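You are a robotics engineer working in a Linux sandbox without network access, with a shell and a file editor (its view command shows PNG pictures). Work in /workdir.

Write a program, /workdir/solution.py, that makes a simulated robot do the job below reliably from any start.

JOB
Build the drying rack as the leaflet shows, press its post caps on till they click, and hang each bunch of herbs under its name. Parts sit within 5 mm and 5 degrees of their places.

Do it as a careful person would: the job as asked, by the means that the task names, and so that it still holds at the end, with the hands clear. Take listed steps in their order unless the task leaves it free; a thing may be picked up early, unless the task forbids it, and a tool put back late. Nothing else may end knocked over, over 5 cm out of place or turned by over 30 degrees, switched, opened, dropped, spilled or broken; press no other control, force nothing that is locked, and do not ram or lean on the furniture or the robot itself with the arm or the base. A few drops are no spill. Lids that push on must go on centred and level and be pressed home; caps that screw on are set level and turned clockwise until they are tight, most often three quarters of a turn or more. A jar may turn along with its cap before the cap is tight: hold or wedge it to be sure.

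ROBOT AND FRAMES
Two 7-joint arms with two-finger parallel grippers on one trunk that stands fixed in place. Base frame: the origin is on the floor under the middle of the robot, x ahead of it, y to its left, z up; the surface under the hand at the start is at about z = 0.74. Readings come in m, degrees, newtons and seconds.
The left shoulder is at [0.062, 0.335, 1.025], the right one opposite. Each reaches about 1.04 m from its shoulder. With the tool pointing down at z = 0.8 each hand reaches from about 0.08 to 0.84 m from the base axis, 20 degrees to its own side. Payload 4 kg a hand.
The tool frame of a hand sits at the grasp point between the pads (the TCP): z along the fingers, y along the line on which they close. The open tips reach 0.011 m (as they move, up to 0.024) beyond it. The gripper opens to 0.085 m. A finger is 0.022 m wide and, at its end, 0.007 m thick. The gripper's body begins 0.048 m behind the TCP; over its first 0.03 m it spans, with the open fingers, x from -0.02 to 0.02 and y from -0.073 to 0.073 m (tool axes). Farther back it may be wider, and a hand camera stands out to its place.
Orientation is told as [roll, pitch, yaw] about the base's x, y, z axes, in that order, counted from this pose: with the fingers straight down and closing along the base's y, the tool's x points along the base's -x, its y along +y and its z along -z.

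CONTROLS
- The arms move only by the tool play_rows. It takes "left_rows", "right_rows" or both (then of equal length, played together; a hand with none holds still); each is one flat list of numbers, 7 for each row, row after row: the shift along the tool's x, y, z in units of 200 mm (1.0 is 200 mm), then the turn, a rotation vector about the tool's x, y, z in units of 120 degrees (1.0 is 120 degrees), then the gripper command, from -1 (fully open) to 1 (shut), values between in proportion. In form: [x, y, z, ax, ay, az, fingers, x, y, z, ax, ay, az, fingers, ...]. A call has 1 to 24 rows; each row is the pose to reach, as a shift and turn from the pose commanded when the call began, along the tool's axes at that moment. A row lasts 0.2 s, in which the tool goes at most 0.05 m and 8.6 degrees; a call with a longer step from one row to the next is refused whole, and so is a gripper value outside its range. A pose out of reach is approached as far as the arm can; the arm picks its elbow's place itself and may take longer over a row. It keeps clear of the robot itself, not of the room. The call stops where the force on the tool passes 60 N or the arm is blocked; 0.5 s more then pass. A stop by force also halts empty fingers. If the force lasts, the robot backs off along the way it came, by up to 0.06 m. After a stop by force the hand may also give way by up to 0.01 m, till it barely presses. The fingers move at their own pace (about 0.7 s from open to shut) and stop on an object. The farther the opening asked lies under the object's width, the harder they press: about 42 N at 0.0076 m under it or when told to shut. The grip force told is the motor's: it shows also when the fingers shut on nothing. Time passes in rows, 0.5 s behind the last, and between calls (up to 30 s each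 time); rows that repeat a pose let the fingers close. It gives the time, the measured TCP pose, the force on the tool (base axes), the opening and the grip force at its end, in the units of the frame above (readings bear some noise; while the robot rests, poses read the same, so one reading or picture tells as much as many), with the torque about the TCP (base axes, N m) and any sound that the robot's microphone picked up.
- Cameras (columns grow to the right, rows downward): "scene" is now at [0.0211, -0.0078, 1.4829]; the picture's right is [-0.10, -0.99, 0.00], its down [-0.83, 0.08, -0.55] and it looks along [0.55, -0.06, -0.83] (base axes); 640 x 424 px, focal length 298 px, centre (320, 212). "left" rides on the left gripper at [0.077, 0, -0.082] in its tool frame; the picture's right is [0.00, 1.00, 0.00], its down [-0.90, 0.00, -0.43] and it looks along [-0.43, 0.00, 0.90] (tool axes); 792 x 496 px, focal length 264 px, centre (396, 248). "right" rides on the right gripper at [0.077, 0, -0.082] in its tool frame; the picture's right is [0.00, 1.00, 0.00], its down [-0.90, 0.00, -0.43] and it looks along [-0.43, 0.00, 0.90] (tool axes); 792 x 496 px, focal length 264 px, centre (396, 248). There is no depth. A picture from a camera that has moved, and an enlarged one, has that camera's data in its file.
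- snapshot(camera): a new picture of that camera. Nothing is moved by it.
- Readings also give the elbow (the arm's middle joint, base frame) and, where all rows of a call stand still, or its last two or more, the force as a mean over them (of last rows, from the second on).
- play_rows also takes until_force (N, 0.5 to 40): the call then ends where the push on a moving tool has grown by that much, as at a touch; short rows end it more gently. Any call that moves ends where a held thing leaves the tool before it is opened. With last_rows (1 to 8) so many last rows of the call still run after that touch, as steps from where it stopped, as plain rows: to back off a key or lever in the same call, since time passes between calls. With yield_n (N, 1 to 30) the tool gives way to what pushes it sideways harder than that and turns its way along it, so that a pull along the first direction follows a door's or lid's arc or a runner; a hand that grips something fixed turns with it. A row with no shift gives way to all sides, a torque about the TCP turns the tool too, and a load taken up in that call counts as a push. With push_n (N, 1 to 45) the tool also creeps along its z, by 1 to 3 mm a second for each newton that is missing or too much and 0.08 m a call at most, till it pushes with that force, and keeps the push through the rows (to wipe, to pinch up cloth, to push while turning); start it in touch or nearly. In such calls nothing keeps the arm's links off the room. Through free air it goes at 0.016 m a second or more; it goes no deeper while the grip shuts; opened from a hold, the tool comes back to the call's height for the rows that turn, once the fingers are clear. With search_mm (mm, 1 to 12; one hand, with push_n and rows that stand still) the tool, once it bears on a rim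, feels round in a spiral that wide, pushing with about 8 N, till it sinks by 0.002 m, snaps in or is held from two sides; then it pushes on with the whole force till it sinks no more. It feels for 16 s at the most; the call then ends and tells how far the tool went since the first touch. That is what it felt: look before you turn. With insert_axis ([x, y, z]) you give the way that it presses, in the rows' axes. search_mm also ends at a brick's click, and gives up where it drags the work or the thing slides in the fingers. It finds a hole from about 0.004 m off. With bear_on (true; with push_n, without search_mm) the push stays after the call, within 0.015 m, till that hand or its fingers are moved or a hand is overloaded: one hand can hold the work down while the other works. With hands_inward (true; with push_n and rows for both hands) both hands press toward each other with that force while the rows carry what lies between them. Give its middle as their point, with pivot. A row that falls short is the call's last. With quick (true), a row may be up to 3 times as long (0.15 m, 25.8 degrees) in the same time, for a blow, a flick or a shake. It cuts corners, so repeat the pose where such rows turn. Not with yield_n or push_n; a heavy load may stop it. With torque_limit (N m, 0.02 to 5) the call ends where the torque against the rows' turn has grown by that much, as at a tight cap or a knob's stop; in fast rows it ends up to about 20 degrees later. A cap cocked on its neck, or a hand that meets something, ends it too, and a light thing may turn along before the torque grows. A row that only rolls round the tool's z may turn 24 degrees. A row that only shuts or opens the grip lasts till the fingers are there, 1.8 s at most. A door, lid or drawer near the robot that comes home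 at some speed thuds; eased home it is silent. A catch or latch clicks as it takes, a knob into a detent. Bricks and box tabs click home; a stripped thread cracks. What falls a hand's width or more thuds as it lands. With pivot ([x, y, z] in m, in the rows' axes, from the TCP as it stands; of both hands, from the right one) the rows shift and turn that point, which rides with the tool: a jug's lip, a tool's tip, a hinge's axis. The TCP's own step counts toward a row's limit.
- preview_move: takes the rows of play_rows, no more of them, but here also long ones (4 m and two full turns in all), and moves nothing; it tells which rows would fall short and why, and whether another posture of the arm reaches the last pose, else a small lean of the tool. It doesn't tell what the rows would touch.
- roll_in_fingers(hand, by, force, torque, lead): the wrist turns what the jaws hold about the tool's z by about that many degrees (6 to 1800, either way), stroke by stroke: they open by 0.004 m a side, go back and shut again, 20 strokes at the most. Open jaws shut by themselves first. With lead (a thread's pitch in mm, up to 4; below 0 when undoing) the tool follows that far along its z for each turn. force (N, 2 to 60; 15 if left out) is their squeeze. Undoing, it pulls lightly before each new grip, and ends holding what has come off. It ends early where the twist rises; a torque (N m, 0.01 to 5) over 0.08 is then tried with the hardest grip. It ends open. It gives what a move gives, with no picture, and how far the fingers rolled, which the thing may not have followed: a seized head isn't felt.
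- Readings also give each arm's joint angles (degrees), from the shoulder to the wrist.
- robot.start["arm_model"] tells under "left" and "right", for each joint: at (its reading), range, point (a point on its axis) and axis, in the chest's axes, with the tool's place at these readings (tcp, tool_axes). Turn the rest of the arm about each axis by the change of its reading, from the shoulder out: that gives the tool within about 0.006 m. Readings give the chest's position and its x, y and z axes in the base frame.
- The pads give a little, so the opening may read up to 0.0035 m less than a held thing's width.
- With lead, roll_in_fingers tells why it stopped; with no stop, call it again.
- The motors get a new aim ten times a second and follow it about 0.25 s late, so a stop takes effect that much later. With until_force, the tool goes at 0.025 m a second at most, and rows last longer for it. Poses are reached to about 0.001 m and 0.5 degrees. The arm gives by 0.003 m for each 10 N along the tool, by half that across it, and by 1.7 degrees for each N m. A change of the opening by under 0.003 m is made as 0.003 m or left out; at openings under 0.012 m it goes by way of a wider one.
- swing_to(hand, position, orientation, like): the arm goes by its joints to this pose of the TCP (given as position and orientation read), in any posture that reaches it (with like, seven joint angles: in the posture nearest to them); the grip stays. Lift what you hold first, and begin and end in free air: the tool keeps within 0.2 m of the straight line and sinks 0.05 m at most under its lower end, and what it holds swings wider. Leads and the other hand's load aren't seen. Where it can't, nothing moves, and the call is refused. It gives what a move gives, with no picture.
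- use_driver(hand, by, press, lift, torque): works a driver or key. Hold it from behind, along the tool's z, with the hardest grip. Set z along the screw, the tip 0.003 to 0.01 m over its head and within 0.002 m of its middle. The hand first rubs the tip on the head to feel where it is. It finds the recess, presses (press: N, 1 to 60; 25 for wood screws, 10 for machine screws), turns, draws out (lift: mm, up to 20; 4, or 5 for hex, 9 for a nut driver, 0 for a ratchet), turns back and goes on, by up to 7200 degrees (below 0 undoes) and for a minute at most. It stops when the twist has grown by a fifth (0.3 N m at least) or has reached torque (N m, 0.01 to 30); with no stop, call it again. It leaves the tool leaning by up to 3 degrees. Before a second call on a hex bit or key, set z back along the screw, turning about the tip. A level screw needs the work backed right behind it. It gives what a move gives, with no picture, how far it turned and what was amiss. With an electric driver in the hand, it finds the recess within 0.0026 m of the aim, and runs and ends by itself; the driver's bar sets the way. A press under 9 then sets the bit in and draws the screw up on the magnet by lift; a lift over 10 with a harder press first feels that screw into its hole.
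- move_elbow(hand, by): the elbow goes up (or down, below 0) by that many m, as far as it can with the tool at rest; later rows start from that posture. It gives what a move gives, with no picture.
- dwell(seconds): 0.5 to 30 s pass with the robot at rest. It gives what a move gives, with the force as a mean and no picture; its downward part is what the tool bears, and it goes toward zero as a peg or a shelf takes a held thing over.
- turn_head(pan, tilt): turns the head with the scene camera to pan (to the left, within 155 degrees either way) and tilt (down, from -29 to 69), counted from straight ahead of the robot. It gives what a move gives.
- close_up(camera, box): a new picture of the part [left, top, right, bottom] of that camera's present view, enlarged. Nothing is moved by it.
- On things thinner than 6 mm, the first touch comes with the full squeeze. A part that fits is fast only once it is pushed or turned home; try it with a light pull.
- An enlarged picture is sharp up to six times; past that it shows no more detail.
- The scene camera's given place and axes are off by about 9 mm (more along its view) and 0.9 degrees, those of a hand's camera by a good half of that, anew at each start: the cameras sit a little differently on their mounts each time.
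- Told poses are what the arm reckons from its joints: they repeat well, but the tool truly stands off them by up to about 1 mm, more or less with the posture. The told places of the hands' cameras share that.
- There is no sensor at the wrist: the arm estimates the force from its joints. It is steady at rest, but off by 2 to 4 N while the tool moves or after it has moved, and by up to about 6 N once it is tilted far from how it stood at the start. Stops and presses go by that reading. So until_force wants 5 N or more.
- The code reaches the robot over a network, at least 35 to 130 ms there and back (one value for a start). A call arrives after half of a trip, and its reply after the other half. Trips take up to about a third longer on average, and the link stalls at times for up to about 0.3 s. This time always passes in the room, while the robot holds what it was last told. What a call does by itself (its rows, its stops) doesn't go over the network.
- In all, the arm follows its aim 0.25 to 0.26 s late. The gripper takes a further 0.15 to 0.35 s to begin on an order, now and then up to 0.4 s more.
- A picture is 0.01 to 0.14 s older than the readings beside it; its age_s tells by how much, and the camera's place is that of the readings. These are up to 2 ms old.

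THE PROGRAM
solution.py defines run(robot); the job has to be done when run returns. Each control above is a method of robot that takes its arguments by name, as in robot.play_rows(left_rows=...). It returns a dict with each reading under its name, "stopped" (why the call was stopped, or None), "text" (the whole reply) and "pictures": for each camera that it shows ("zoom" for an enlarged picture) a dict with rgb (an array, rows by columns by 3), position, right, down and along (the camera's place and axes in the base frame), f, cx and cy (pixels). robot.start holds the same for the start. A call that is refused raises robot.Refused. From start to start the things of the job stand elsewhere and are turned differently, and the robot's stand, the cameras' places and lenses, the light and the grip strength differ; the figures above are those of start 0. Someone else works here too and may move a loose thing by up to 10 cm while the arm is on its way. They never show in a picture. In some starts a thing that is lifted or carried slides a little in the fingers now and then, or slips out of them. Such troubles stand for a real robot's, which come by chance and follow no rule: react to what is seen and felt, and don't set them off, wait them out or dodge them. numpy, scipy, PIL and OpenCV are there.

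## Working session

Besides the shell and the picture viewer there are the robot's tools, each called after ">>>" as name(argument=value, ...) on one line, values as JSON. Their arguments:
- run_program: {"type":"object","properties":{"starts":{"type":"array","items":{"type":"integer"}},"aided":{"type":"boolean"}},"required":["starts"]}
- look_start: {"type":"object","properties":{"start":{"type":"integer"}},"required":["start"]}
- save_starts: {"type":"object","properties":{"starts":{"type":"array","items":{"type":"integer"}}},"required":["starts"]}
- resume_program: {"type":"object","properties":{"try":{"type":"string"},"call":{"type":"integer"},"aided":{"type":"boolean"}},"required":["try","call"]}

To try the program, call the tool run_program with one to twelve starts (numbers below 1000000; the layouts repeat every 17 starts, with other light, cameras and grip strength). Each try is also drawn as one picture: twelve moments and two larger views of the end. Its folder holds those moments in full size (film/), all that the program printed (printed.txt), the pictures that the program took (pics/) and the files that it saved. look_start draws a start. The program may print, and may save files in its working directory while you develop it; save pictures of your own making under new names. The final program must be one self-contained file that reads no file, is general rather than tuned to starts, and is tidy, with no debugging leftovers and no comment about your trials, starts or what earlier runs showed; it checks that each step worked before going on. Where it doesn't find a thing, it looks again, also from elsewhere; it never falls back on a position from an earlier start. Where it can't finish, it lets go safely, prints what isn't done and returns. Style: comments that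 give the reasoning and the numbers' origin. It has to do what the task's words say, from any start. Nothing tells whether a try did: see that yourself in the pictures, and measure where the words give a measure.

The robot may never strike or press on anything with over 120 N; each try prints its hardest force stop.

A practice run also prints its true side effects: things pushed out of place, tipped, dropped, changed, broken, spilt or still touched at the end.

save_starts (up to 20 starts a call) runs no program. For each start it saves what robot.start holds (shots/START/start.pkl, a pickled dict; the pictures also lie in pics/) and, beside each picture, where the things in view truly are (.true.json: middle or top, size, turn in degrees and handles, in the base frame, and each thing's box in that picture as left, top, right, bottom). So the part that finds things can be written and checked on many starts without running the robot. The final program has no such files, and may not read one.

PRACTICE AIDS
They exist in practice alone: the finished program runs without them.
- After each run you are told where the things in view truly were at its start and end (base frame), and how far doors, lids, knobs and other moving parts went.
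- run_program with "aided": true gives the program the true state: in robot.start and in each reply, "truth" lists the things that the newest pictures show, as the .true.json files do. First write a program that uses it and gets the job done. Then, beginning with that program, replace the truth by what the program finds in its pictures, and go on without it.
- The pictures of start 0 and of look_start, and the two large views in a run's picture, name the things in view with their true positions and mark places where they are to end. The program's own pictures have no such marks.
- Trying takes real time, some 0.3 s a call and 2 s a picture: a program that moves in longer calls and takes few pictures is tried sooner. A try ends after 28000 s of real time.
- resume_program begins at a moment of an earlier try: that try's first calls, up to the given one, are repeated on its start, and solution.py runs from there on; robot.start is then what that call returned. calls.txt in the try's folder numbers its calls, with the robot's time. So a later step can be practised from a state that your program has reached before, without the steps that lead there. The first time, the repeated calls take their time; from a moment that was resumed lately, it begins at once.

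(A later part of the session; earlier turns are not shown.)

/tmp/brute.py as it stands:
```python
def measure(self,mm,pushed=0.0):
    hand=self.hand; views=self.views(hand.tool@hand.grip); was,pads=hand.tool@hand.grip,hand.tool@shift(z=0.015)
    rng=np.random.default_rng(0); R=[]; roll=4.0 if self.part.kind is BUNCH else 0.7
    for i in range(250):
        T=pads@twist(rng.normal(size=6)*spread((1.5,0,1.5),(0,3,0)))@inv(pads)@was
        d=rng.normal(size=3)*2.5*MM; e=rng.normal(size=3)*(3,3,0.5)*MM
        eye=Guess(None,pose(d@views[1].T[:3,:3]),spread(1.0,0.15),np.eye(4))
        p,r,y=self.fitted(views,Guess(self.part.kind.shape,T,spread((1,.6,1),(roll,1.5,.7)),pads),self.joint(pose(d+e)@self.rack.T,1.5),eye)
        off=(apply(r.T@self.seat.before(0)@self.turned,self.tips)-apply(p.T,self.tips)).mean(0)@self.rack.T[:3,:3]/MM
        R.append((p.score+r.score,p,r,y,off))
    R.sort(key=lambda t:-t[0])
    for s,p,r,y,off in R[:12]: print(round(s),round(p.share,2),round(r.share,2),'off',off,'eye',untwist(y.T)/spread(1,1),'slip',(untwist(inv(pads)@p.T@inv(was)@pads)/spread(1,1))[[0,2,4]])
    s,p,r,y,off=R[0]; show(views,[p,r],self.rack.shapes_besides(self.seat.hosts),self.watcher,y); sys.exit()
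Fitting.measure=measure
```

```bash
cd /workdir && cat src/50_hand.py && cat src/55_holds.py
```

```text
# ---------------------------------------------------------------- the robot

DOWN = turn(Y, 180)  # the tool at orientation [0, 0, 0]
OPEN = 0.085
# Where the cameras are told to ride on the tools: the mean of many readings, as one is 0.5 mm off.
RIDES = {name: shift(0.077, 0, z) @ turn(Y, -25.48) @ turn(Z, 90) for name, z in (("left", -0.0807), ("right", -0.0816))}


class Trouble(Exception):
    """A step did not go as planned."""


class NoWay(Trouble):
    """An arm can't get where it should."""


class Astray(Trouble):
    """The rack may no longer be where it stood."""


class Body:
    """The robot with its latest readings, and the last sound that it heard."""

    def __init__(self, robot):
        self.robot, self.reading, self.sound = robot, robot.start, ""
        self.hands = [Hand(self, "left"), Hand(self, "right")]
        self.scene = Camera(self, "scene")

    @property
    def clicked(self):
        return "snap" in self.sound or "click" in self.sound

    def call(self, control, **arguments):
        try:
            reply = getattr(self.robot, control)(**arguments)
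        except self.robot.Refused as refusal:
            raise NoWay(f"{control} was refused ({refusal})") from refusal
        if "time" in reply:  # a picture comes without readings
            self.reading, self.sound = reply, str(reply.get("heard") or self.sound)
            for hand in self.hands:
                hand.tool = hand.read_tool()
        return reply


class Camera:
    """A camera on a hand or on the head, with the correction of its told place."""

    def __init__(self, body, name, hand=None):
        self.body, self.name, self.hand = body, name, hand
        self.mount = np.eye(4)
        self.table = None  # the bare table's colour in this camera
        self.first = View(self, body.robot.start["pictures"][name])
        self.told = RIDES[name] if hand else self.first.T

    def carrier(self):
        return self.hand.tool if self.hand else np.eye(4)

    @property
    def on_tool(self):
        return self.told @ self.mount

    def place(self):
        return self.carrier() @ self.on_tool

    def correct(self, change, views):
        self.mount = self.mount @ change
        for view in views:
            if view.camera is self:
                view.T = view.T @ change

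    def look(self, points=None):
        """A new view: the whole picture, or as enlarged as will still show the points."""
        whole, box = self.first.size, None
        if points is not None:
            uv = np.clip(self.first.project(points, self.place())[0], 0, whole)
            size = whole * max((np.ptp(uv, axis=0) / whole).max() * 1.1, 1 / 6)  # sharp up to six times
            if size[0] < 0.8 * whole[0]:
                corner = np.clip((uv.min(0) + uv.max(0) - size) / 2, 0, whole - size)
                box = [int(v) for v in np.r_[corner, corner + size]]
        reply = self.body.call("close_up", camera=self.name, box=box) if box else self.body.call("snapshot", camera=self.name)
        picture = reply["pictures"]["zoom" if box else self.name]
        if self.hand:  # a picture tells the hand's pose more finely than a reading does
            self.hand.tool = camera_pose(picture) @ inv(self.told)
        else:
            self.told = camera_pose(picture)
        return View(self, picture, self.mount, self.blocked())

    def blocked(self):
        """A test for what the robot hides from this camera as it stands now."""
        balls = np.vstack([h.limbs(h.q)[0] if h is self.hand else h.balls(h.q, False)[0] for h in self.body.hands])
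        if not self.hand:
            return lambda points, eye: behind(balls, points, eye)
        into, fingers = inv(self.hand.tool), finger_boxes(self.hand.width)
        return lambda points, eye: behind(balls, points, eye) | hidden(fingers, apply(into, points), apply(into, eye))


class Hand:
    """One arm with its gripper. load is the part it holds, grip that part's pose in the tool
    frame, and gripped the opening that was read on it."""

    def __init__(self, body, name):
        self.body, self.name = body, name
        start = body.reading
        self.chain = Chain(start["arm_model"][name], pose(start["chest position"], np.array(start["chest axes"]).T))
        self.side = np.sign(self.chain.shoulder[1])
        self.opening, self.load, self.grip, self.gripped = OPEN, None, None, 0.0
        self.tool = self.read_tool()
        self.camera = Camera(body, name, self)
        # Its parking places beside the shoulder, near and far, and the room that it takes at the far one.
        self.parks = [shift(x, y * self.side, z) @ turn(Z, 180 + yaw * self.side) @ DOWN
                      for x, y, z, yaw in ((0.32, 0.52, 1.08, 45), (0.1, 0.72, 1.12, 80))]
        self.parked = Obstacles([], self.balls(self.chain.postures(self.parks[1])[0])[0])

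    def read(self, what):
        return np.array(self.body.reading[f"{self.name}_{what}"])

    def read_tool(self):
        R = Rotation.from_euler("xyz", self.read("orientation"), degrees=True).as_matrix()
        return pose(self.read("position"), R) @ DOWN

    @property
    def q(self):
        return self.read("joint angles")

    @property
    def width(self):
        return float(self.read("width"))

    @property
    def emptied(self):
        """Whether its load has slipped out, so that the fingers have closed further."""
        return self.load is not None and self.width < self.gripped - 3.5 * MM

    @property
    def other(self):
        return self.body.hands[self is self.body.hands[0]]

    def limbs(self, q):
        """Upper arm and forearm as balls, for each posture."""
        shoulder, elbow, wrist = self.chain.forward(q)[1][:, [1, 3, 5]].transpose(1, 0, 2)
        centres = [a + t * (b - a) for a, b, count in ((shoulder, elbow, 6), (elbow, wrist, 5))
                   for t in np.arange(1, count + 1) / count]
        return np.concatenate([np.stack(centres, axis=1), np.full((len(elbow), len(centres), 1), 0.062)], axis=2)

    def bulk(self, opening):
        """The gripper with what it holds, or else opened that far, as balls in the tool frame."""
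        if not self.load:
            return hand_balls(opening)
        return np.vstack([hand_balls(self.width), placed(self.load.kind.balls, self.grip)[0]])

    def balls(self, q, loaded=True):
        """The whole arm as balls, for each posture."""
        balls = self.bulk(max(self.width, self.opening)) if loaded else hand_balls(max(self.width, self.opening))
        return np.concatenate([self.limbs(q), placed(balls, self.chain.forward(q)[0])], axis=1)

    def move(self, control, **arguments):
        """Makes a call that moves this hand, and checks its load. Returns why it stopped, or None."""
        stopped = self.body.call(control, **arguments)["stopped"]
        if self.emptied:
            raise Trouble(f"the {self.load.kind.name} slipped out of the {self.name} hand")
        return stopped

    # ---- moves along a given way

    def play(self, poses, **options):
        """One call's rows through these poses of the TCP. Returns why it stopped, or None."""
        moves = [untwist(inv(self.tool) @ T) for T in poses]
        rows = [[*(x[:3] / 0.2), *(np.degrees(x[3:]) / 120), 1 - 2 * self.opening / OPEN] for x in moves]
        stopped = self.move("play_rows", **{f"{self.name}_rows": np.ravel(rows).tolist()}, **options)
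        # Readings scatter more than the arm does, so a short move is mostly taken on trust.
        miss = (poses[-1] - self.tool)[:3, 3]
        if not stopped and np.linalg.norm(miss) < 2.5 * MM:
            self.tool = pose(miss * max(0, 0.8 - np.linalg.norm(moves[-1][:3]) / 0.1)) @ self.tool
        return stopped

    def follow(self, poses, step=0.045, degrees=8.0):
        """Goes through poses in free air, by at most these steps a row. An arm that is held up
        without a stop still aims at the last row, so it is led back to before where it got."""
        for rows in paced([self.tool] + list(poses), step, degrees):
            way = [self.tool] + rows
            stopped = self.play(rows)
            if stopped or stride(self.tool, rows[-1], 0.01, 3) > 1:
                if not stopped:
                    got, self.tool = np.argmin([stride(self.tool, T, step, degrees) for T in way]), rows[-1]
                    self.play(way[max(0, got - 2):][::-1])
                raise Astray(f"the {self.name} arm was held up on its way")

    def go(self, T, step=0.025):
        self.follow([T], step, 6.0)

    def hone(self, T, points=np.zeros((1, 3)), tolerance=0.3 * MM):
        """Goes to T, and corrects until these points of the tool frame are where they belong. The
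        wrist has 0.6 degrees of play, so a smaller turn is made up for by a shift where that will do."""
        for _ in range(5):
            errors = apply(T, points) - apply(self.tool, points)
            if apart(self.tool, T)[1] > 0.7 or np.linalg.norm(errors[0] - errors[-1]) > 3 * tolerance:
                self.go(T, 0.01)
            elif np.linalg.norm(errors.mean(0)) > tolerance:
                self.go(pose(errors.mean(0)) @ self.tool, 0.01)

    def feel(self, move, force, step=1.5 * MM):
        """Creeps by move, or until the push grows by force. Tells whether it met something. A stop
        takes 0.25 s, so at 1.5 mm a row the arm (0.3 mm per N) presses some 6 N harder."""
        poses = straight([self.tool, pose(move) @ self.tool], step, 2)[1:]
        return any(self.play(poses[i:i + 24], until_force=force) for i in range(0, len(poses), 24))

    def press(self, way, most):
        """Presses along way, aiming 3 mm (3 to 9 N) further each time, till something clicks or the
        push has reached most, and goes back. Tells whether it clicked."""
        unloaded, self.body.sound = self.read("wrist_force"), ""
        for aim in np.arange(3, 46, 3) * MM:
            self.play([pose(3 * MM * way) @ self.tool])
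            note("pressing", (unloaded - self.read("wrist_force")) @ way, self.body.sound)  # dev
            if self.body.clicked or (unloaded - self.read("wrist_force")) @ way > most:
                break
        self.play([pose(-share * aim * way) @ self.tool for share in (0.25, 0.5, 0.75, 1, 1)])
        return self.body.clicked

    def grope(self, way):
        """Presses along way and feels round in a spiral till the load sinks in."""
        self.play([self.tool], push_n=10, search_mm=4, insert_axis=(way @ self.tool[:3, :3]).tolist())

    def fingers(self, opening):
        """Opens or shuts the fingers; a single row lasts till they are there."""
        self.opening = float(np.clip(opening, 0, OPEN))
        self.play([self.tool])

    def let_go(self):
        """Opens the fingers by 5 mm a side and draws the hand back along them."""
        part, self.load = self.load, None
        part.T = self.tool @ self.grip
        self.fingers(self.gripped + 0.01)
        self.go(self.tool @ shift(z=-0.07), 0.015)

    # ---- moves by a way of its own

    def ways(self, poses, obstacles):
        """Postures at the first pose from which straight moves reach the others, with their strains."""
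        q = self.chain.postures(poses[0])[:10] if self.chain.stretch(poses) < 1 else []
        return self.usable(q, poses, obstacles) if len(q) else (np.zeros((0, 7)), np.zeros(0))

    def ease(self, poses, obstacles):
        """What it costs the arm to get to the first pose and on to the others; infinite if it can't."""
        goals, strains = self.ways(poses, obstacles)
        return np.min(strains + np.linalg.norm(goals - self.q, axis=1) / 150, initial=np.inf)

    def usable(self, q, poses, obstacles):
        steps, strain = self.chain.trace(q, straight(poses))
        clear = obstacles.gap(self.limbs(steps.reshape(-1, 7))).reshape(len(steps), -1).min(0) > 0.005
        clear &= self.other.parked.gap(self.balls(steps[0], False)) > 0.025
        strain = strain + (steps[0, :, 5] < 0)  # to bend the wrist the other way takes a swing
        good = clear & np.isfinite(strain)
        return np.atleast_2d(q)[good], strain[good]

    def route(self, goal, obstacles, margin):
        """Postures that lead clear of the obstacles to the goal when joined by even turns of the
        joints, or None. They are picked from postures above both ends and nearer the robot."""
        ends = np.array([self.q, goal])
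        mixed = ends[0] + np.array([0, 0, 0.3, 0.5, 0.7, 1, 1])[:, None] * (ends[1] - ends[0])
        seeds, targets = [], []
        for q, T in zip(mixed[1:-1], self.chain.forward(mixed[1:-1])[0]):
            for back, out, up in itertools.product((0, 0.1, 0.2), (0, 0.15), (0, 0.07, 0.15, 0.25, 0.35)):
                seeds.append(q)
                targets.append(shift(-back, out * self.side, up) @ T)
        vias, arrived = self.chain.solve(np.array(targets), seeds)
        gaps = obstacles.gap(self.balls(ends))
        vias = vias[arrived & np.isfinite(self.chain.strain(vias)) & (obstacles.gap(self.balls(vias)) > 0.03)]
        nodes = np.vstack([ends, vias])
        places = self.chain.forward(nodes)[0][:, :3, 3]
        lengths = cdist(nodes, nodes) + 200 * cdist(places, places) + 15  # degrees; a corner costs 15
        checked = set()
        for _ in range(150):
            before = dijkstra(lengths, indices=0, return_predecessors=True)[1]
            chain = [1]
            while before[chain[-1]] >= 0:
                chain.append(before[chain[-1]])
            if chain[-1] != 0:
                return None
            for a, b in zip(chain, chain[1:]):
                if (a, b) not in checked:
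                    path = joint_path(nodes[[a, b]])
                    # The margin all along, but no more near an end than that end has itself.
                    near = cdist(self.chain.forward(path)[0][:, :3, 3], places[:2])
                    if (obstacles.gap(self.balls(path)) < np.minimum(margin, (gaps - 2 * MM + near / 4).min(1))).any():
                        lengths[a, b] = lengths[b, a] = np.inf
                        break
                    checked.add((a, b))
            else:
                return nodes[chain[::-1]]
        return None

    def travel(self, poses, obstacles):
        """Goes round the obstacles to the first pose, in a posture fit for straight moves to the others."""
        goals, strains = self.ways(poses, obstacles)
        order = np.argsort(strains + np.linalg.norm(goals - self.q, axis=1) / 150)[:2]
        for margin in (0.025, 0.012):
            routes = [nodes for nodes in (self.route(goals[i], obstacles, margin) for i in order) if nodes is not None]
            if routes:
                break
        else:
            raise NoWay(f"the {self.name} arm finds no way")
        for nodes in routes:
            tools = list(self.chain.forward(joint_path(nodes))[0][1:-1]) + poses[:1]
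            # Rows leave the elbow to the arm; they will do if it then arrives as fit as planned.
            steps, strain = self.chain.trace(self.q, tools)
            then = self.usable(steps[-1], poses, obstacles)[1]
            clear = obstacles.gap(self.limbs(steps[:, 0])).min() > 0.005
            if np.isfinite(strain[0]) and clear and len(then) and then[0] < strains[order[0]] + 0.8:
                note("rows", self.name, len(nodes), "to", steps[-1, 0], "strain", then[0], strains[order[0]])  # dev
                return self.follow(tools)
        note("swing", self.name, len(routes[0]), self.q, "to", routes[0][-1], strains[order[0]])  # dev
        for q in routes[0][1:]:
            self.swing(q)
        self.go(poses[0])

    def swing(self, goal):
        """Turns the joints evenly to a posture, by up to 70 degrees at a time and by less where
        that is refused. It doesn't stop with the wrist straight, where a pose leaves the posture open."""
        stops = [q for q in joint_path(np.array([self.q, goal]), 10)[1:-1] if abs(q[5]) > 12] + [goal]
        count = len(stops)
        while stops:
            count = min(count, max(1, sum(np.abs(q - self.q).max() <= 70 for q in stops)))
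            T = self.chain.forward(stops[count - 1])[0][0] @ DOWN
            angles = Rotation.from_matrix(T[:3, :3]).as_euler("xyz", degrees=True)
            try:
                stopped = self.move("swing_to", hand=self.name, position=T[:3, 3].tolist(), orientation=angles.tolist(),
                                    like=stops[count - 1].tolist())
            except NoWay:
                if count == 1:
                    raise
                count //= 2
                continue
            # The rest of the route is clear only from the posture that was planned.
            if stopped or np.abs(self.q - stops[count - 1]).max() > 25:
                raise Astray(f"the {self.name} arm did not swing to where it should")
            stops, count = stops[count:], len(stops)


def joint_path(nodes, step=4):
    """Postures at most step degrees apart along even turns from node to node."""
    parts = [np.linspace(a, b, int(np.abs(b - a).max() / step) + 2)[1:] for a, b in zip(nodes, nodes[1:])]
    return np.vstack([nodes[:1]] + parts)


# ---------------------------------------------------------------- how the parts are held, and where they go

class Hold:
    """How a kind of part is held. places are (point between the pads in mm, closing axis or None
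    for a round part, width in mm); spare ones are for moving a part that the others can't get at.
    For building it in, the fingers must lean towards the part's axis along by (least, best, most)
    degrees. camera is what it costs to have the camera on the side that this axis points to, and
    on the other. The tips stay floor mm above the table."""

    def __init__(self, places, along, lean, camera=(0, 0), floor=1.2, spare=()):
        self.places, self.spare = places, list(spare)
        self.along, self.lean, self.camera, self.floor = along, lean, camera, floor * MM

    def grips(self, T, level, building=False):
        """Every way to take a part that lies at T, to build it in or only to move it, as (its pose
        in the tool frame, width, cost)."""
        for point, axis, width in self.places + ([] if building else self.spare):
            if axis is not None:
                closings = [T[:3, :3] @ axis]
            else:
                closings = [unit(np.cross(T[:3, 2], Z))] if abs(T[2, 2]) < 0.7 else [X, Y, unit(X + Y), unit(X - Y)]
            p = apply(T, np.array(point) * MM)
            for closing, flip, lean in itertools.product(closings, (0, 180), np.arange(-45, 46, 7.5)):
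                if abs(closing[2]) < 0.3:
                    tool = turn(Z, heading(closing) + 90 + flip) @ DOWN @ turn(Y, lean)
                    ahead = tool[:3, 2]
                    lowest = level + self.floor + 11 * MM * np.hypot(*ahead[:2])  # a leaning pad's corner dips
                    tool[:3, 3] = p + ahead * (min(0.01, (lowest - p[2]) / ahead[2]) - tip_reach(width * MM))
                    grip = inv(tool) @ T
                    cost = self.awkwardness(grip) if building else (lean / 20) ** 2 + 2 * any(point is s[0] for s in self.spare)
                    if np.isfinite(cost):
                        yield grip, width * MM, cost

    def awkwardness(self, grip):
        """How ill a grip suits building the part in; infinite if it won't do."""
        side, _, ahead = grip[:3, :3] @ self.along
        least, best, most = self.lean
        lean = np.degrees(np.arcsin(np.clip(ahead, -1, 1)))
        return ((lean - best) / 20) ** 2 + self.camera[int(side < 0)] if least <= lean <= most else np.inf


# The leans keep the hand off the rack and let its camera see the joint.
HOLDS = {
    BASE: Hold([((x, 0, 27), axis, 44) for x in (-POST_X, POST_X) for axis in (X, Y)], X, (-90, 0, 90), floor=20.5),
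    POST: Hold([((0, 0, 118), axis, 20) for axis in (X, Y)], -Z, (20, 38, 48), (0, np.inf),
               spare=[((0, 0, z), axis, 20) for z in (60, 180) for axis in (X, Y)]),
    KEY: Hold([((0, -17, 0), X, 20), ((0, -17, 0), Z, 12)], Y, (18, 30, 40), (np.inf, 0), spare=[((0, 6, 0), Y, 71)]),
    SCREEN: Hold([((0, y, 8), Y, 8) for y in (-41, 41)], X, (-16, 0, 16), floor=5),
    RAIL: Hold([((0, 0, 9), Y, 24)], X, (-25, 0, 25), floor=2, spare=[((x, 0, 9), Y, 24) for x in (-39, 39)]),
    CAP: Hold([((0, 0, 11), None, 22)], -Z, (5, 22, 50), (0, 0.7), spare=[((0, 0, 14), Z, 28)]),
    BUNCH: Hold([((0, 0, -28), None, 12)], -Z, (-10, 12, 35), (0.7, 0)),
}


# For each kind: the parts that it meets; how far in (mm) it has to be for a picture to tell that it
# has found its joint; and how far short of home it may be let go, since some drop the rest of the way.
FITS = {POST: ((BASE,), 8, 3), KEY: ((BASE, POST), 7, 2.2), SCREEN: ((POST,), 42, 4),
        RAIL: ((POST,), 10, 3), CAP: ((POST, RAIL), 6, 2), BUNCH: ((RAIL,), 8, 2)}


class Seat:
    """A place in the rack, in mm. The part goes the last depth mm along way, first meeting the
    rack at the joints, and is then still high by drop: a bunch is lowered from there, and a cap is
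    let go to be pressed. It may be turned by any of turns about axis."""

    def __init__(self, name, kind, place, way, depth, joints, turns=(0, 180), axis=Z, drop=0.0):
        self.name, self.kind, self.T, self.way = name, kind, pose(np.array(place) * MM), way
        self.depth, self.joints, self.drop = depth * MM, np.array(joints) * MM, drop * MM
        self.turns = [turn(axis, angle) for angle in turns]
        self.hosts, self.entry, self.slack = FITS[kind][0], FITS[kind][1] * MM, FITS[kind][2] * MM
        self.release = self.T if kind is BUNCH else self.before(0)

    def before(self, distance):
        """The part's pose in the rack's frame, that far short of the end of its way in."""
        return pose(self.drop * Z - distance * self.way) @ self.T

    def course(self):
        """Its poses from 40 mm before the joint to where it is let go."""
        return [self.before(self.depth + 0.04), self.before(0), self.release]


def leaflet():
    """The seats in the leaflet's order."""
    sides = (("left", -POST_X), ("right", POST_X))
    top, shoulder = SOCKET_FLOOR + POST_TIP, SOCKET_FLOOR + POST_SHOULDER
    tips = [(x, 0, top) for _, x in sides]
    seats = [Seat(f"the {side} post", POST, (x, 0, SOCKET_FLOOR), -Z, SOCKET_TOP - SOCKET_FLOOR, [(x, 0, SOCKET_TOP)])
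             for side, x in sides]
    for name, z in zip(("lower", "upper"), SOCKET_FLOOR + np.array(KEY_HOLES)):
        seats += [Seat(f"the {name} {side} key", KEY, (x, -10, z), Y, 42, [(x, -10, z)], axis=Y) for side, x in sides]
        seats.append(Seat(f"the {name} screen", SCREEN, (0, 0, z + 6), -Z, top - z - 6, tips))
    seats.append(Seat("the rail", RAIL, (0, 0, shoulder), -Z, top - shoulder, tips, turns=(0,)))
    z = shoulder + RAIL_HEIGHT
    # Pads that hold a cap about its middle reach 3 mm past its mouth, so it is let go 5 mm above the rail.
    seats += [Seat(f"the {side} cap", CAP, (x, 0, z), -Z, top - z - 5, [(x, 0, top)], range(0, 360, 45), drop=5) for side, x in sides]
    # The leaflet has the loops 29 mm before the rail's middle line. A loop's top corner comes to
    # rest on the peg when its middle is 7.8 mm under the peg's axis.
    z = shoulder + RAIL_HEIGHT / 2
    return seats + [Seat(f"the bunch for peg {i + 1}", BUNCH, (x, -29, z - 7.8), Y, PEG_TIP - 29, [(x, -PEG_TIP, z)], drop=7.8)
                    for i, x in enumerate(map(peg_x, range(6)))]
```

```bash
cd /workdir && cat src/25_parts.py && cat src/60_bench.py && cat dev/t_m.py && cat dev/cmp_m.py; ls /tmp/m /tmp/brute.py
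```

```text
# The sizes are in mm, measured on the parts in close pictures. The rack's frame is the base's:
# x along it, y to the back, z up from its underside. The lettered side is its front.
POST_X = 135           # sockets, screen ears and rail holes from the middle
SOCKET_TOP = 34
SOCKET_FLOOR = 4
POST_SHOULDER = 241    # from the post's foot, as are the next two
POST_TIP = 270
KEY_HOLES = (52, 94)   # middles of the 9 x 13 holes for the 8 x 12 keys
RAIL_HEIGHT = 18
CAP_HEIGHT = 28
PEG_PITCH = 39
PEG_TIP = 49           # from the rail's middle line; the knob is its last 6 mm
LOOP = 13.5            # from the middle of a bunch's diamond loop to its corners


def base_shape():
    s = Shape()
    s.box((-160, -55, 0), (160, 55, 18.5))
    for x in (-POST_X, POST_X):
        s.collar(x, 44, 20.8, 18.5, SOCKET_TOP, without=[(2, 0)])
    return s.done()


def post_shape():
    """Its foot is at the origin and its key holes run along y."""
    s = Shape()
    s.box((-10, -10, 0), (10, 10, POST_SHOULDER))
    s.rod((0, 0, POST_SHOULDER), (0, 0, POST_TIP - 3), 6)
    s.rod((0, 0, POST_TIP - 3), (0, 0, POST_TIP), 6, 3.5)
    s.ring((0, 0, POST_TIP), X, Y, 3.5, 8)
    s.solid((-4.5, -4.5, POST_SHOULDER), (4.5, 4.5, POST_TIP))
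    for z, side in itertools.product(KEY_HOLES, (-1, 1)):
        s.mouth((0, 10 * side, z), 4.5 * X, 6.4 * Z, side * Y)
    return s.done()


def screen_shape():
    s = Shape()
    s.box_edges((-113, -45, 0), (113, 45, 16))
    s.mouth((0, 0, 16), 105 * X, 37 * Y, Z)
    for side in (-1, 1):
        s.solid((-113, 45 * side, 0), (113, 37 * side, 16))
        s.solid((114 * side, -45, 0), (105 * side, 45, 16))
        s.collar(POST_X * side, 42, 22.5, 0, 16, without=[(0, int(side < 0))])
        s.mouth((POST_X * side, 0, 0), 11.25 * X, 11.25 * Y, -Z)
    return s.done()


def peg_x(index):
    return (index - 2.5) * PEG_PITCH


def rail_shape():
    """Its pegs point to the front, each under a 37 x 17 label."""
    s = Shape()
    s.box((-152, -12, 0), (152, 12, RAIL_HEIGHT))
    for side, z in itertools.product((-1, 1), (0, RAIL_HEIGHT)):
        s.ring((POST_X * side, 0, z), X, Y, 6.5)
    for x in map(peg_x, range(6)):
        s.rod((x, -12, 9), (x, 6 - PEG_TIP, 9), 2.9)
        s.rod((x, 6 - PEG_TIP, 9), (x, 3.5 - PEG_TIP, 9), 3, 4.8)
        s.rod((x, 2.5 - PEG_TIP, 9), (x, -PEG_TIP, 9), 4.8, 2.8)
        s.solid((x - 2.2, -12, 6.8), (x + 2.2, -PEG_TIP, 11.2))
        corners = np.array([(-1, -1, 0), (1, -1, 0), (1, 1, 0), (-1, 1, 0)]) * (18.5, 8.5, 0) + (x, 0, RAIL_HEIGHT)
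        for i in range(4):
            s.line(corners[i - 1], corners[i])
    return s.done()


def key_shape():
    """Its shaft runs along y from the origin, where the head begins. The tip tapers sideways only."""
    s = Shape()
    s.box((-10, -29, -6), (10, 0, 6))
    s.box((-4, 0, -6), (4, 37, 6), without=[(1, 0), (1, 1)])
    s.solid((-1.6, 37, -6), (1.6, 42, 6))
    for a in (-1, 1):
        s.line((-1.6, 42, 6 * a), (1.6, 42, 6 * a), Y, a * Z)
        s.line((1.6 * a, 42, -6), (1.6 * a, 42, 6))
        for b in (-1, 1):
            s.line((4 * a, 37, 6 * b), (1.6 * a, 42, 6 * b), a * X, b * Z)
    return s.done()


def cap_shape():
    """Its mouth is at the origin and its dome at +z."""
    s = Shape()
    profile = ((0, 11), (15, 11), (19, 10.3), (23, 8.4), (26, 5.5))
    for (z0, r0), (z1, r1) in zip(profile, profile[1:]):
        s.rod((0, 0, z0), (0, 0, z1), r0, r1)
    s.ring((0, 0, 0), X, Y, 10.8)
    s.ring((0, 0, 0), X, Y, 6.3, 12)
    s.solid((-9.8, -4.5, 0), (9.8, 4.5, 19))
    s.solid((-4.5, -9.8, 0), (4.5, 9.8, 19))
    s.solid((-7.6, -7.6, 0), (7.6, 7.6, 20))
    s.solid((-4, -4, 0), (4, 4, 27))
    return s.done()


def bunch_shape():
    """The middle of its loop is the origin; it hangs along -z, and a peg passes along y."""
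    s = Shape()
    corners = LOOP * np.array([X, Z, -X, -Z])
    for i in range(4):
        s.rod(corners[i - 1], corners[i], 1.1)
    s.rod((0, 0, -36), (0, 0, -19), 6.2)      # the twine
    s.rod((0, 0, -19), (0, 0, -13.5), 4.5)    # the stems' ends
    s.solid((-4.3, -4.3, -50), (4.3, 4.3, -14))
    s.solid((-8, -7, -70), (8, 7, -50))
    s.solid((-13, -11, -104), (13, 11, -70))
    return s.done()


def pad_shape(opening):
    """What a hand's own camera sees of its 22 x 37.5 pads, in the tool frame: the dark inner
    faces and the pale strips beside them."""
    s = Shape()
    y, z = opening / 2 / MM, tip_reach(opening) / MM
    for side in (-1, 1):
        s.line((-11, side * y, z - 3), (-11, side * y, z - 37))
        s.line((-8, side * y, z), (8, side * y, z))
        for out in (1.1, 6.3):
            s.line((11, side * (y + out), z - 3), (11, side * (y + out), z - 37))
        s.line((11, side * (y + 1.5), z - 37.5), (11, side * (y + 6), z - 37.5))
    return s.done()


class Kind:
    """A kind of part: its shape, how many the kit has, its outer bulk (boxes, mm), its tone
    and the ways it can lie on the table, the usual one first."""

    def __init__(self, name, shape, count, bulk, tone, lies):
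        self.name, self.shape, self.count, self.tone = name, shape, count, tone
        self.bulk = np.sort(np.array(bulk, float), axis=1) * MM
        self.corners = np.array([c for lo, hi in self.bulk for c in itertools.product(*zip(lo, hi))])
        self.middle = (self.corners.min(0) + self.corners.max(0)) / 2
        self.length = np.ptp(self.corners, axis=0).max()
        self.balls = self.filled()
        self.rests = [shift(z=-apply(R, self.corners - self.middle)[:, 2].min()) @ R @ pose(-self.middle) for R in lies]

    def filled(self):
        """The bulk filled with balls (x, y, z, radius), for keeping it clear while it is carried."""
        balls = []
        for lo, hi in self.bulk:
            radius = max((hi - lo).min() / 2, 6 * MM)
            steps = [np.linspace(a + radius, b - radius, int((b - a) / radius / 2.5) + 1) if b - a > 2.6 * radius
                     else [(a + b) / 2] for a, b in zip(lo, hi)]
            balls += [(*c, 1.3 * radius) for c in itertools.product(*steps)]
        return np.array(balls)


FLAT = np.eye(4)
BASE = Kind("base", base_shape(), 1, [[(-160, -55, 0), (160, 55, 18.5)], [(-157, -22, 18), (-113, 22, 34)],
                                      [(113, -22, 18), (157, 22, 34)]], "dark", [FLAT])
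POST = Kind("post", post_shape(), 2, [[(-10, -10, 0), (10, 10, 241)], [(-6, -6, 241), (6, 6, 270)]], "light",
            [turn(Y, 90), turn(X, 90)])
SCREEN = Kind("screen", screen_shape(), 2,
              [[(-113, -45, 0), (113, -37, 16)], [(-113, 37, 0), (113, 45, 16)], [(-113, -45, 0), (-105, 45, 16)],
               [(105, -45, 0), (113, 45, 16)], [(-156, -21, 0), (-113, 21, 16)], [(113, -21, 0), (156, 21, 16)]],
              "light", [FLAT])
RAIL = Kind("rail", rail_shape(), 1, [[(-152, -12, 0), (152, 12, 18)]]
            + [[(peg_x(i) - 4, -PEG_TIP, 5), (peg_x(i) + 4, -12, 13)] for i in range(6)], "light", [FLAT])
KEY = Kind("key", key_shape(), 4, [[(-10, -29, -6), (10, 0, 6)], [(-4, 0, -6), (4, 42, 6)]], "dark", [FLAT])
CAP = Kind("cap", cap_shape(), 2, [[(-11, -11, 0), (11, 11, 20)], [(-7, -7, 20), (7, 7, 28)]], "dark", [turn(X, 90)])
BUNCH = Kind("bunch", bunch_shape(), 6, [[(-15, -12, -108), (15, 12, -68)], [(-9, -8, -68), (9, 8, -48)],
                                         [(-6, -6, -48), (6, 6, -14)], [(-14, -1, -14), (14, 1, 15)]], "herb", [turn(X, 90)])
KINDS = (SCREEN, BASE, RAIL, POST, BUNCH, KEY, CAP)  # large first: their outlines hold look-alikes of the small


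# ---------------------------------------------------------------- the table and what lies on it

# The robot's own trunk with its deck, and the mast that carries its head.
TRUNK = np.array([[(-0.2, -0.42, 0), (0.13, 0.42, 0.89)], [(-0.1, -0.08, 0), (0.08, 0.08, 1.6)]])


class Part:
    """One part of the kit at the pose T. Once it is built in, seat is its pose in the rack's frame."""

    def __init__(self, kind, T):
        self.kind, self.T, self.seat = kind, T, None
        self.colour = None    # of a bunch's flowers, or of each of the rail's labels
        self.tried = []       # the hands and grips by which it has been taken where it lies
        self.fittings = 0     # how often it has been offered to the rack in its present grip
        self.balked = []      # the hands that have failed to build it in
        self.checked = False  # for the base: whether its front has been told from its back
        self.clicked = False  # for a cap: whether it has been heard to snap on

    @property
    def middle(self):
        return apply(self.T, self.kind.middle)


class Bench:
    """What is known of the table and the parts."""

    def __init__(self, body):
        self.body, self.parts, self.level = body, [], TABLE
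        self.plan = self.top = None  # a grid over the table, and the cells where its top is open
        self.reserved = []           # the room that each seat of the rack will take, as (boxes, pose)
        self.furniture = []          # as (boxes, pose) too
        self.last_seen = None        # where the part lost last had been

    def lose(self, part):
        self.parts.remove(part)
        self.last_seen = part.middle

    def of(self, kind):
        return [p for p in self.parts if p.kind is kind]

    def resting(self, without=()):
        held = [hand.load for hand in self.body.hands]
        return [p for p in self.parts if p not in held and p not in without]

    def loose(self):
        """The parts that lie on the table, waiting to be built in."""
        return [p for p in self.resting() if p.kind is not BASE and not p.seat]

    def shapes(self, without=()):
        return [(p.kind.shape, p.T) for p in self.resting(without)]

    def carried(self):
        return [(hand.load.kind.shape, hand.tool @ hand.grip) for hand in self.body.hands if hand.load]

    def obstacles(self, without=(), arm=None, balls=(), also=()):
        """The furniture and the parts, with an arm or other balls if given, and also other (boxes, pose)."""
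        things = [(p.kind.bulk, p.T) for p in self.resting(without)] + [(TRUNK, np.eye(4))] + self.furniture
        return Obstacles(things + list(also), arm.balls(arm.q)[0] if arm else balls)

    def near(self, kind, T, margin):
        """The loose parts within a margin of where a kind of part would lie at T."""
        outline = self.plan.outline(kind, T, margin)
        return [p for p in self.loose() if (self.covered([p], 0) & outline).any()]

    def covered(self, parts, margin):
        mask = np.zeros(self.plan.shape, bool)
        for part in parts:
            mask |= self.plan.outline(part.kind, part.T, margin)
        return mask

    def bare(self, views, plan):
        """The cells in wide stretches (50 cm2) of bare table."""
        mask = colours(views, plan.points(self.level), of="things").reshape(plan.shape) < 0.3
        patches = label(binary_opening(mask, iterations=2))[0]
        mask = (patches > 0) & (np.bincount(patches.ravel())[patches] * plan.cell ** 2 > 0.005)
        if not mask.any():
            raise Trouble("no table is in view")
        return mask

    def sketch(self, view):
        """Takes the table's corners from a view of the head camera. Until the parts are known,
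        all that lies on it counts as 50 mm high, and its back as taken by the leaflet."""
        plan = Plan((0.15, -1.0), (1.4, 1.0), 5 * MM)
        lo, hi = np.percentile(plan.point(np.argwhere(self.bare([view], plan))), (0.3, 99.7), axis=0)
        self.plan = Plan(lo - 0.04, hi + 0.04, 3 * MM)
        self.furniture = [(np.array([[(lo[0], -2, 0), (2, 2, self.level + 0.05)], [(hi[0], -2, 0), (2, 2, 2)],
                                     [(lo[0] + 0.4, -2, 0), (2, (lo[1] + hi[1]) / 2, self.level + 0.26)]]), np.eye(4))]
        return lo, hi

    def furnish(self, views):
        """Takes the open table top from the hands' views. What ends it short of the wall is the
        leaflet, which becomes a row of boxes. It is 0.31 m tall and leans back by over 30 degrees."""
        plan = self.plan
        seen = self.bare(views, plan) | self.covered(self.parts, 5 * MM)
        taken = binary_opening(hull(seen) & ~seen, np.ones((15, 15)))  # patches over 45 mm wide
        self.top = hull(seen) & (np.cumsum(taken, axis=0) == 0)
        ends = np.where(self.top, np.arange(plan.shape[0])[:, None], 0).max(0)
        front, wall = plan.point(np.argwhere(self.top).min(0))[0], plan.point((ends.max(), 0))[0]
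        # The finger tips have to come close to the table, so its box ends 8 mm lower.
        self.furniture = [(np.array([[(front, -2, 0), (2, 2, self.level - 8 * MM)], [(wall, -2, 0), (2, 2, 2)]]), np.eye(4))]
        for i, strip in enumerate(np.array_split(np.flatnonzero(self.top.sum(0) > 0.3 / plan.cell), 48)):
            (x, y0, _), (_, y1, _) = plan.point([(ends[strip].min(), strip[0]), (0, strip[-1] + 1)])
            if x < wall - 0.03:  # the first reaches on over the next table, which has a leaflet too
                box = [(0, y0 if i else -2, 0), (0.2, y1, 0.33)]
                self.furniture.append((np.array([box]), shift(x, 0, self.level) @ turn(Y, 28)))

    def things(self, views):
        """A map of how surely something lies on each cell, apart from the rack."""
        standing = [(p.kind.shape, p.T) for p in self.resting() if p.seat is not None]
        things = colours(views, self.plan.points(self.level + 0.01), standing, "things").reshape(self.plan.shape)
        return np.where(self.top, np.nan_to_num(things, nan=0.3), np.nan).astype(np.float32)

    def missing(self):
        return [kind for kind in KINDS if len(self.of(kind)) < kind.count]

    def search(self, views, tumbled=False):
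        """Looks in these views for the parts that are missing; tumbled ones may lie on any side."""
        things = self.things(views)
        for kind in self.missing():
            things[self.covered(self.resting(), 4 * MM)] = 0.3
            rests = kind.rests if tumbled else kind.rests[:1]
            for T in spot(kind, rests, views, self.plan, things, self.level, self.shapes(), kind.count - len(self.of(kind))):
                part = Part(kind, T)
                part.colour = flowers(T, views) if kind is BUNCH else labels(T, views) if kind is RAIL else None
                self.parts.append(part)

    def calibrate(self, views, parts, mm):
        """Fits parts and cameras together. A hand's camera may only turn about its TCP, since it is
        already set on the pads."""
        cameras = {v.camera: Guess(None, np.eye(4), spread(0.3, 0.25), inv(v.camera.on_tool)) for v in views}
        guesses = [lying(p.kind, p.T, mm, mm / 3, 1.5) for p in parts]
        fit(guesses, views, self.shapes(parts), cameras)
        for camera, guess in cameras.items():
            camera.mount = camera.mount @ guess.T
            note("camera", camera.name, untwist(camera.mount) / spread(1, 1), np.array([g.share for g in guesses]))  # dev
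        for part, guess in zip(parts, guesses):
            part.T = guess.T
        self.level = np.median([apply(p.T, p.kind.corners)[:, 2].min() for p in parts])

    def take_stock(self, views):
        """Finds the kit in the hands' first views, and by it their cameras' places."""
        for hand in self.body.hands:
            hand.camera.correct(calibrate_on_pads(hand.camera, views), views)
        for view in views:
            tones(view)
        for camera, change in reconcile(views, self.plan.points(self.level + 8 * MM)[::3]).items():
            camera.correct(change, views)
            note("rough", camera.name, untwist(camera.mount) / spread(1, 1))  # dev
        self.top = hull(self.bare(views, self.plan))
        things = self.things(views)
        rough = []
        for kind in (BASE, SCREEN):
            poses = [place @ kind.rests[0] for place in candidates(kind, kind.rests[0], self.plan, things, self.level, 4)]
            rough += [Part(kind, T) for T in sorted(poses, key=lambda T: -likeness(kind, T, views))[:kind.count]]
        if not rough:
            raise Trouble("no kit is in view")
        self.calibrate(views, rough, 3.0)
        self.search(views)
        self.calibrate(views, [p for p in self.parts if p.kind.length > 0.2] or rough, 1.0)

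    def confirm(self, part, views, felt=False):
        """Fits a lying part anew in close views, and tells whether it is still there. A right pose
        finds over half of its edges. More are wanted where glare takes its colour, and of a long
        part, whose sides also match when it has moved along them, unless the fingers have felt it."""
        kind, others = part.kind, self.shapes([part])
        score, guess = settle(kind, part.T, views, others, 2.0)
        if guess.share < 0.7:  # it may lie another way round, or have fallen onto another part
            tries = [settle(kind, T, views, others, 2.0) for T in look_alikes(kind, part.T)[1:]]
            if kind.length > 0.2:
                tries.append(settle(kind, shift(z=5 * MM) @ part.T, views, others, 3.0, height=4.0, tilt=2.0))
            note("others", guess.share, np.array([t[1].share for t in tries]))  # dev
            score, guess = max([(score, guess)] + [t for t in tries if t[1].share > guess.share + 0.08], key=lambda t: t[1].share)
        note("confirm", part.kind.name, score, guess.share, guess.shown, untwist(inv(part.T) @ guess.T) / spread(1, 1))  # dev
        doubtful = not felt and (kind.length > 0.2 or score <= LIKELY)
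        there = guess.share > (0.62 if doubtful else 0.45) and (score > LIKELY or guess.shown > 30)
        if there:
            part.T = guess.T
        return there

"""t_m.py run [from to]: replays the measurements of a run's fittings on the logged pictures"""
exec(open('/workdir/dev/replay.py').read())
import re
if os.environ.get('OLD'): exec(open('/workdir/dev/src_backup_026/78_fitting.py').read())
if os.environ.get('X'): exec(open(os.environ['X']).read())
d=sys.argv[1]; lo,hi=(int(a) for a in sys.argv[2:4]) if len(sys.argv)>2 else (0,9999)
start,L=pickle.load(open(d+'/log.pkl','rb')); pics=pictures_of(d)
notes=[(int(l.split()[0][1:]),l.split()[2:]) for l in open(d+'/notes.txt') if re.match(r'\[\d+ \d+s\] ',l)]
class Feed:
    class Refused(Exception): pass
    def __getattr__(s,name):
        def f(camera,box=None):
            p=s.pics[camera]; p=dict(p,rgb=cv2.imread(p['file'])[:,:,::-1]); return {'pictures':{'zoom':p,camera:p}}
        return f
feed=Feed(); last={}
def note(*a):
    last[a[0]]=a
    if a[0]=='shifted': print('   ',*[np.round(x,1) for x in a[1:]])
def show(views,guesses,others=(),watcher=None,eye=None):
    last['g']=guesses; last['show']=(views,guesses,others,watcher,eye)
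    if os.environ.get('PIC'):
        ims=[]
        for v in views:
            v=copy.copy(v)
            if v.camera is watcher: v.T=v.T@eye.T
            im=np.clip(255*(v.smooth[:,:,::-1]/255)**0.8,0,255).astype(np.uint8).copy()
            for g in guesses:
                e=Edges(v,g.shape,g.T,1.5*MM,[(o.shape,o.T) for o in guesses if o is not g]+list(others),g.keep)
                if len(e.uv):
                    for uv,ww in zip(e.uv,e.nearest(0*e.step,0.35*MM)[1]): cv2.circle(im,tuple(int(round(c*16)) for c in uv),16,(0,255,0) if ww>.25 else (0,0,255),-1,cv2.LINE_AA,4)
            ims.append(im)
        cv2.imwrite(f'/tmp/fit_{n}.jpg',np.hstack(ims))
F=None; prev=''; state=None; pushed=0
for n,w in notes:
    if w[0]=='CHECKPOINT': state=n; F=None
    if w[0]=='measure' and lo<=n<=hi:
        k=int(w[1]); own=pics[n-k+1]
        if F is None:
            B=load_state(f'{d}/state_{state}.pkl',feed); hand=B.hands[own['camera']=='right']; seat=B.rack.undone()[0]
        B.body.reading=[r for _,_,r in L[:n] if 'time' in r][-1]
        for h in B.hands: h.tool=h.read_tool()
        first=F is None
        if first:
            F=min((Fitting(B.rack,hand,seat,t) for t in seat.turns),key=lambda f:stride(f.tool(seat.depth+0.04),hand.tool,0.01,5))
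            F.watcher=hand.other.camera if k==2 else None
        feed.pics={pics[i]['camera']:pics[i] for i in range(n-k+1,n+1)}
        t=time.process_time(); res=''
        try: F.measure(2.0 if first or prev=='reach' else 1.5 if prev=='groped' else 0.7,pushed=max(0,before-F.short)*(F.way[2]>-0.5) if prev=='pushed' else 0)
        except Trouble as e: res=str(e)
        p,r=last['g']; m=last['measure']; before=F.short
        print(d[5:],n,seat.kind.name,k,'F' if first else prev[:4],'part',round(p.share,2),p.shown,'rack',round(r.share,2),r.shown,'score',round(p.score+r.score),'slip',np.round(m[5],1),'eye',np.round(m[7],1),'off',np.round(F.offsets().mean(0)@B.rack.T[:3,:3]/MM,1),round(time.process_time()-t,1),res,flush=True)
    prev=w[0]
import re,sys,glob,numpy as np
def load(f):
    R={}; sh=0
    for l in open(f):
        if l.startswith(' '): sh+=1; continue
        m=re.match(r'(\S+) (\d+) (\w+) (\d) (\w+) part (\S+) (\d+) rack (\S+) (\d+) score (\S+) slip \[(.*?)\] eye \[(.*?)\] off \[(.*?)\]',l)
        if not m: print(l[:100].rstrip()); continue
        g=m.groups(); R[g[0],int(g[1])]=dict(kind=g[2],k=g[3],ph=g[4],p=float(g[5]),pn=int(g[6]),r=float(g[7]),rn=int(g[8]),s=float(g[9]),slip=np.array(g[10].split(),float),eye=np.array(g[11].split(),float),off=np.array(g[12].split(),float),sh=sh); sh=0
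    return R
if __name__=='__main__':
  n=0
  for f in sorted(glob.glob('/tmp/m/new*.txt')):
    N,O=load(f),load(f.replace('new','old'))
    for k in N:
        a,b=O.get(k),N[k]; n+=1
        if a and not (k[0].endswith('71') and k[1]>520) and (b['sh'] or np.abs(a['off']-b['off']).max()>0.9):
            print(k[0][-2:],k[1],b['kind'],b['k'],b['ph'],'sh',b['sh'],'|',a['p'],a['r'],int(a['s']),'->',b['p'],b['r'],int(b['s']),'d',np.round(b['off']-a['off'],1),'eye',b['eye'])
  print(n)
/tmp/brute.py

/tmp/m:
new71.txt
new72.txt
new73.txt
new75.txt
new80.txt
new82.txt
new83.txt
new84.txt
old71.txt
old72.txt
old73.txt
old75.txt
old80.txt
old82.txt
old83.txt
old84.txt
```

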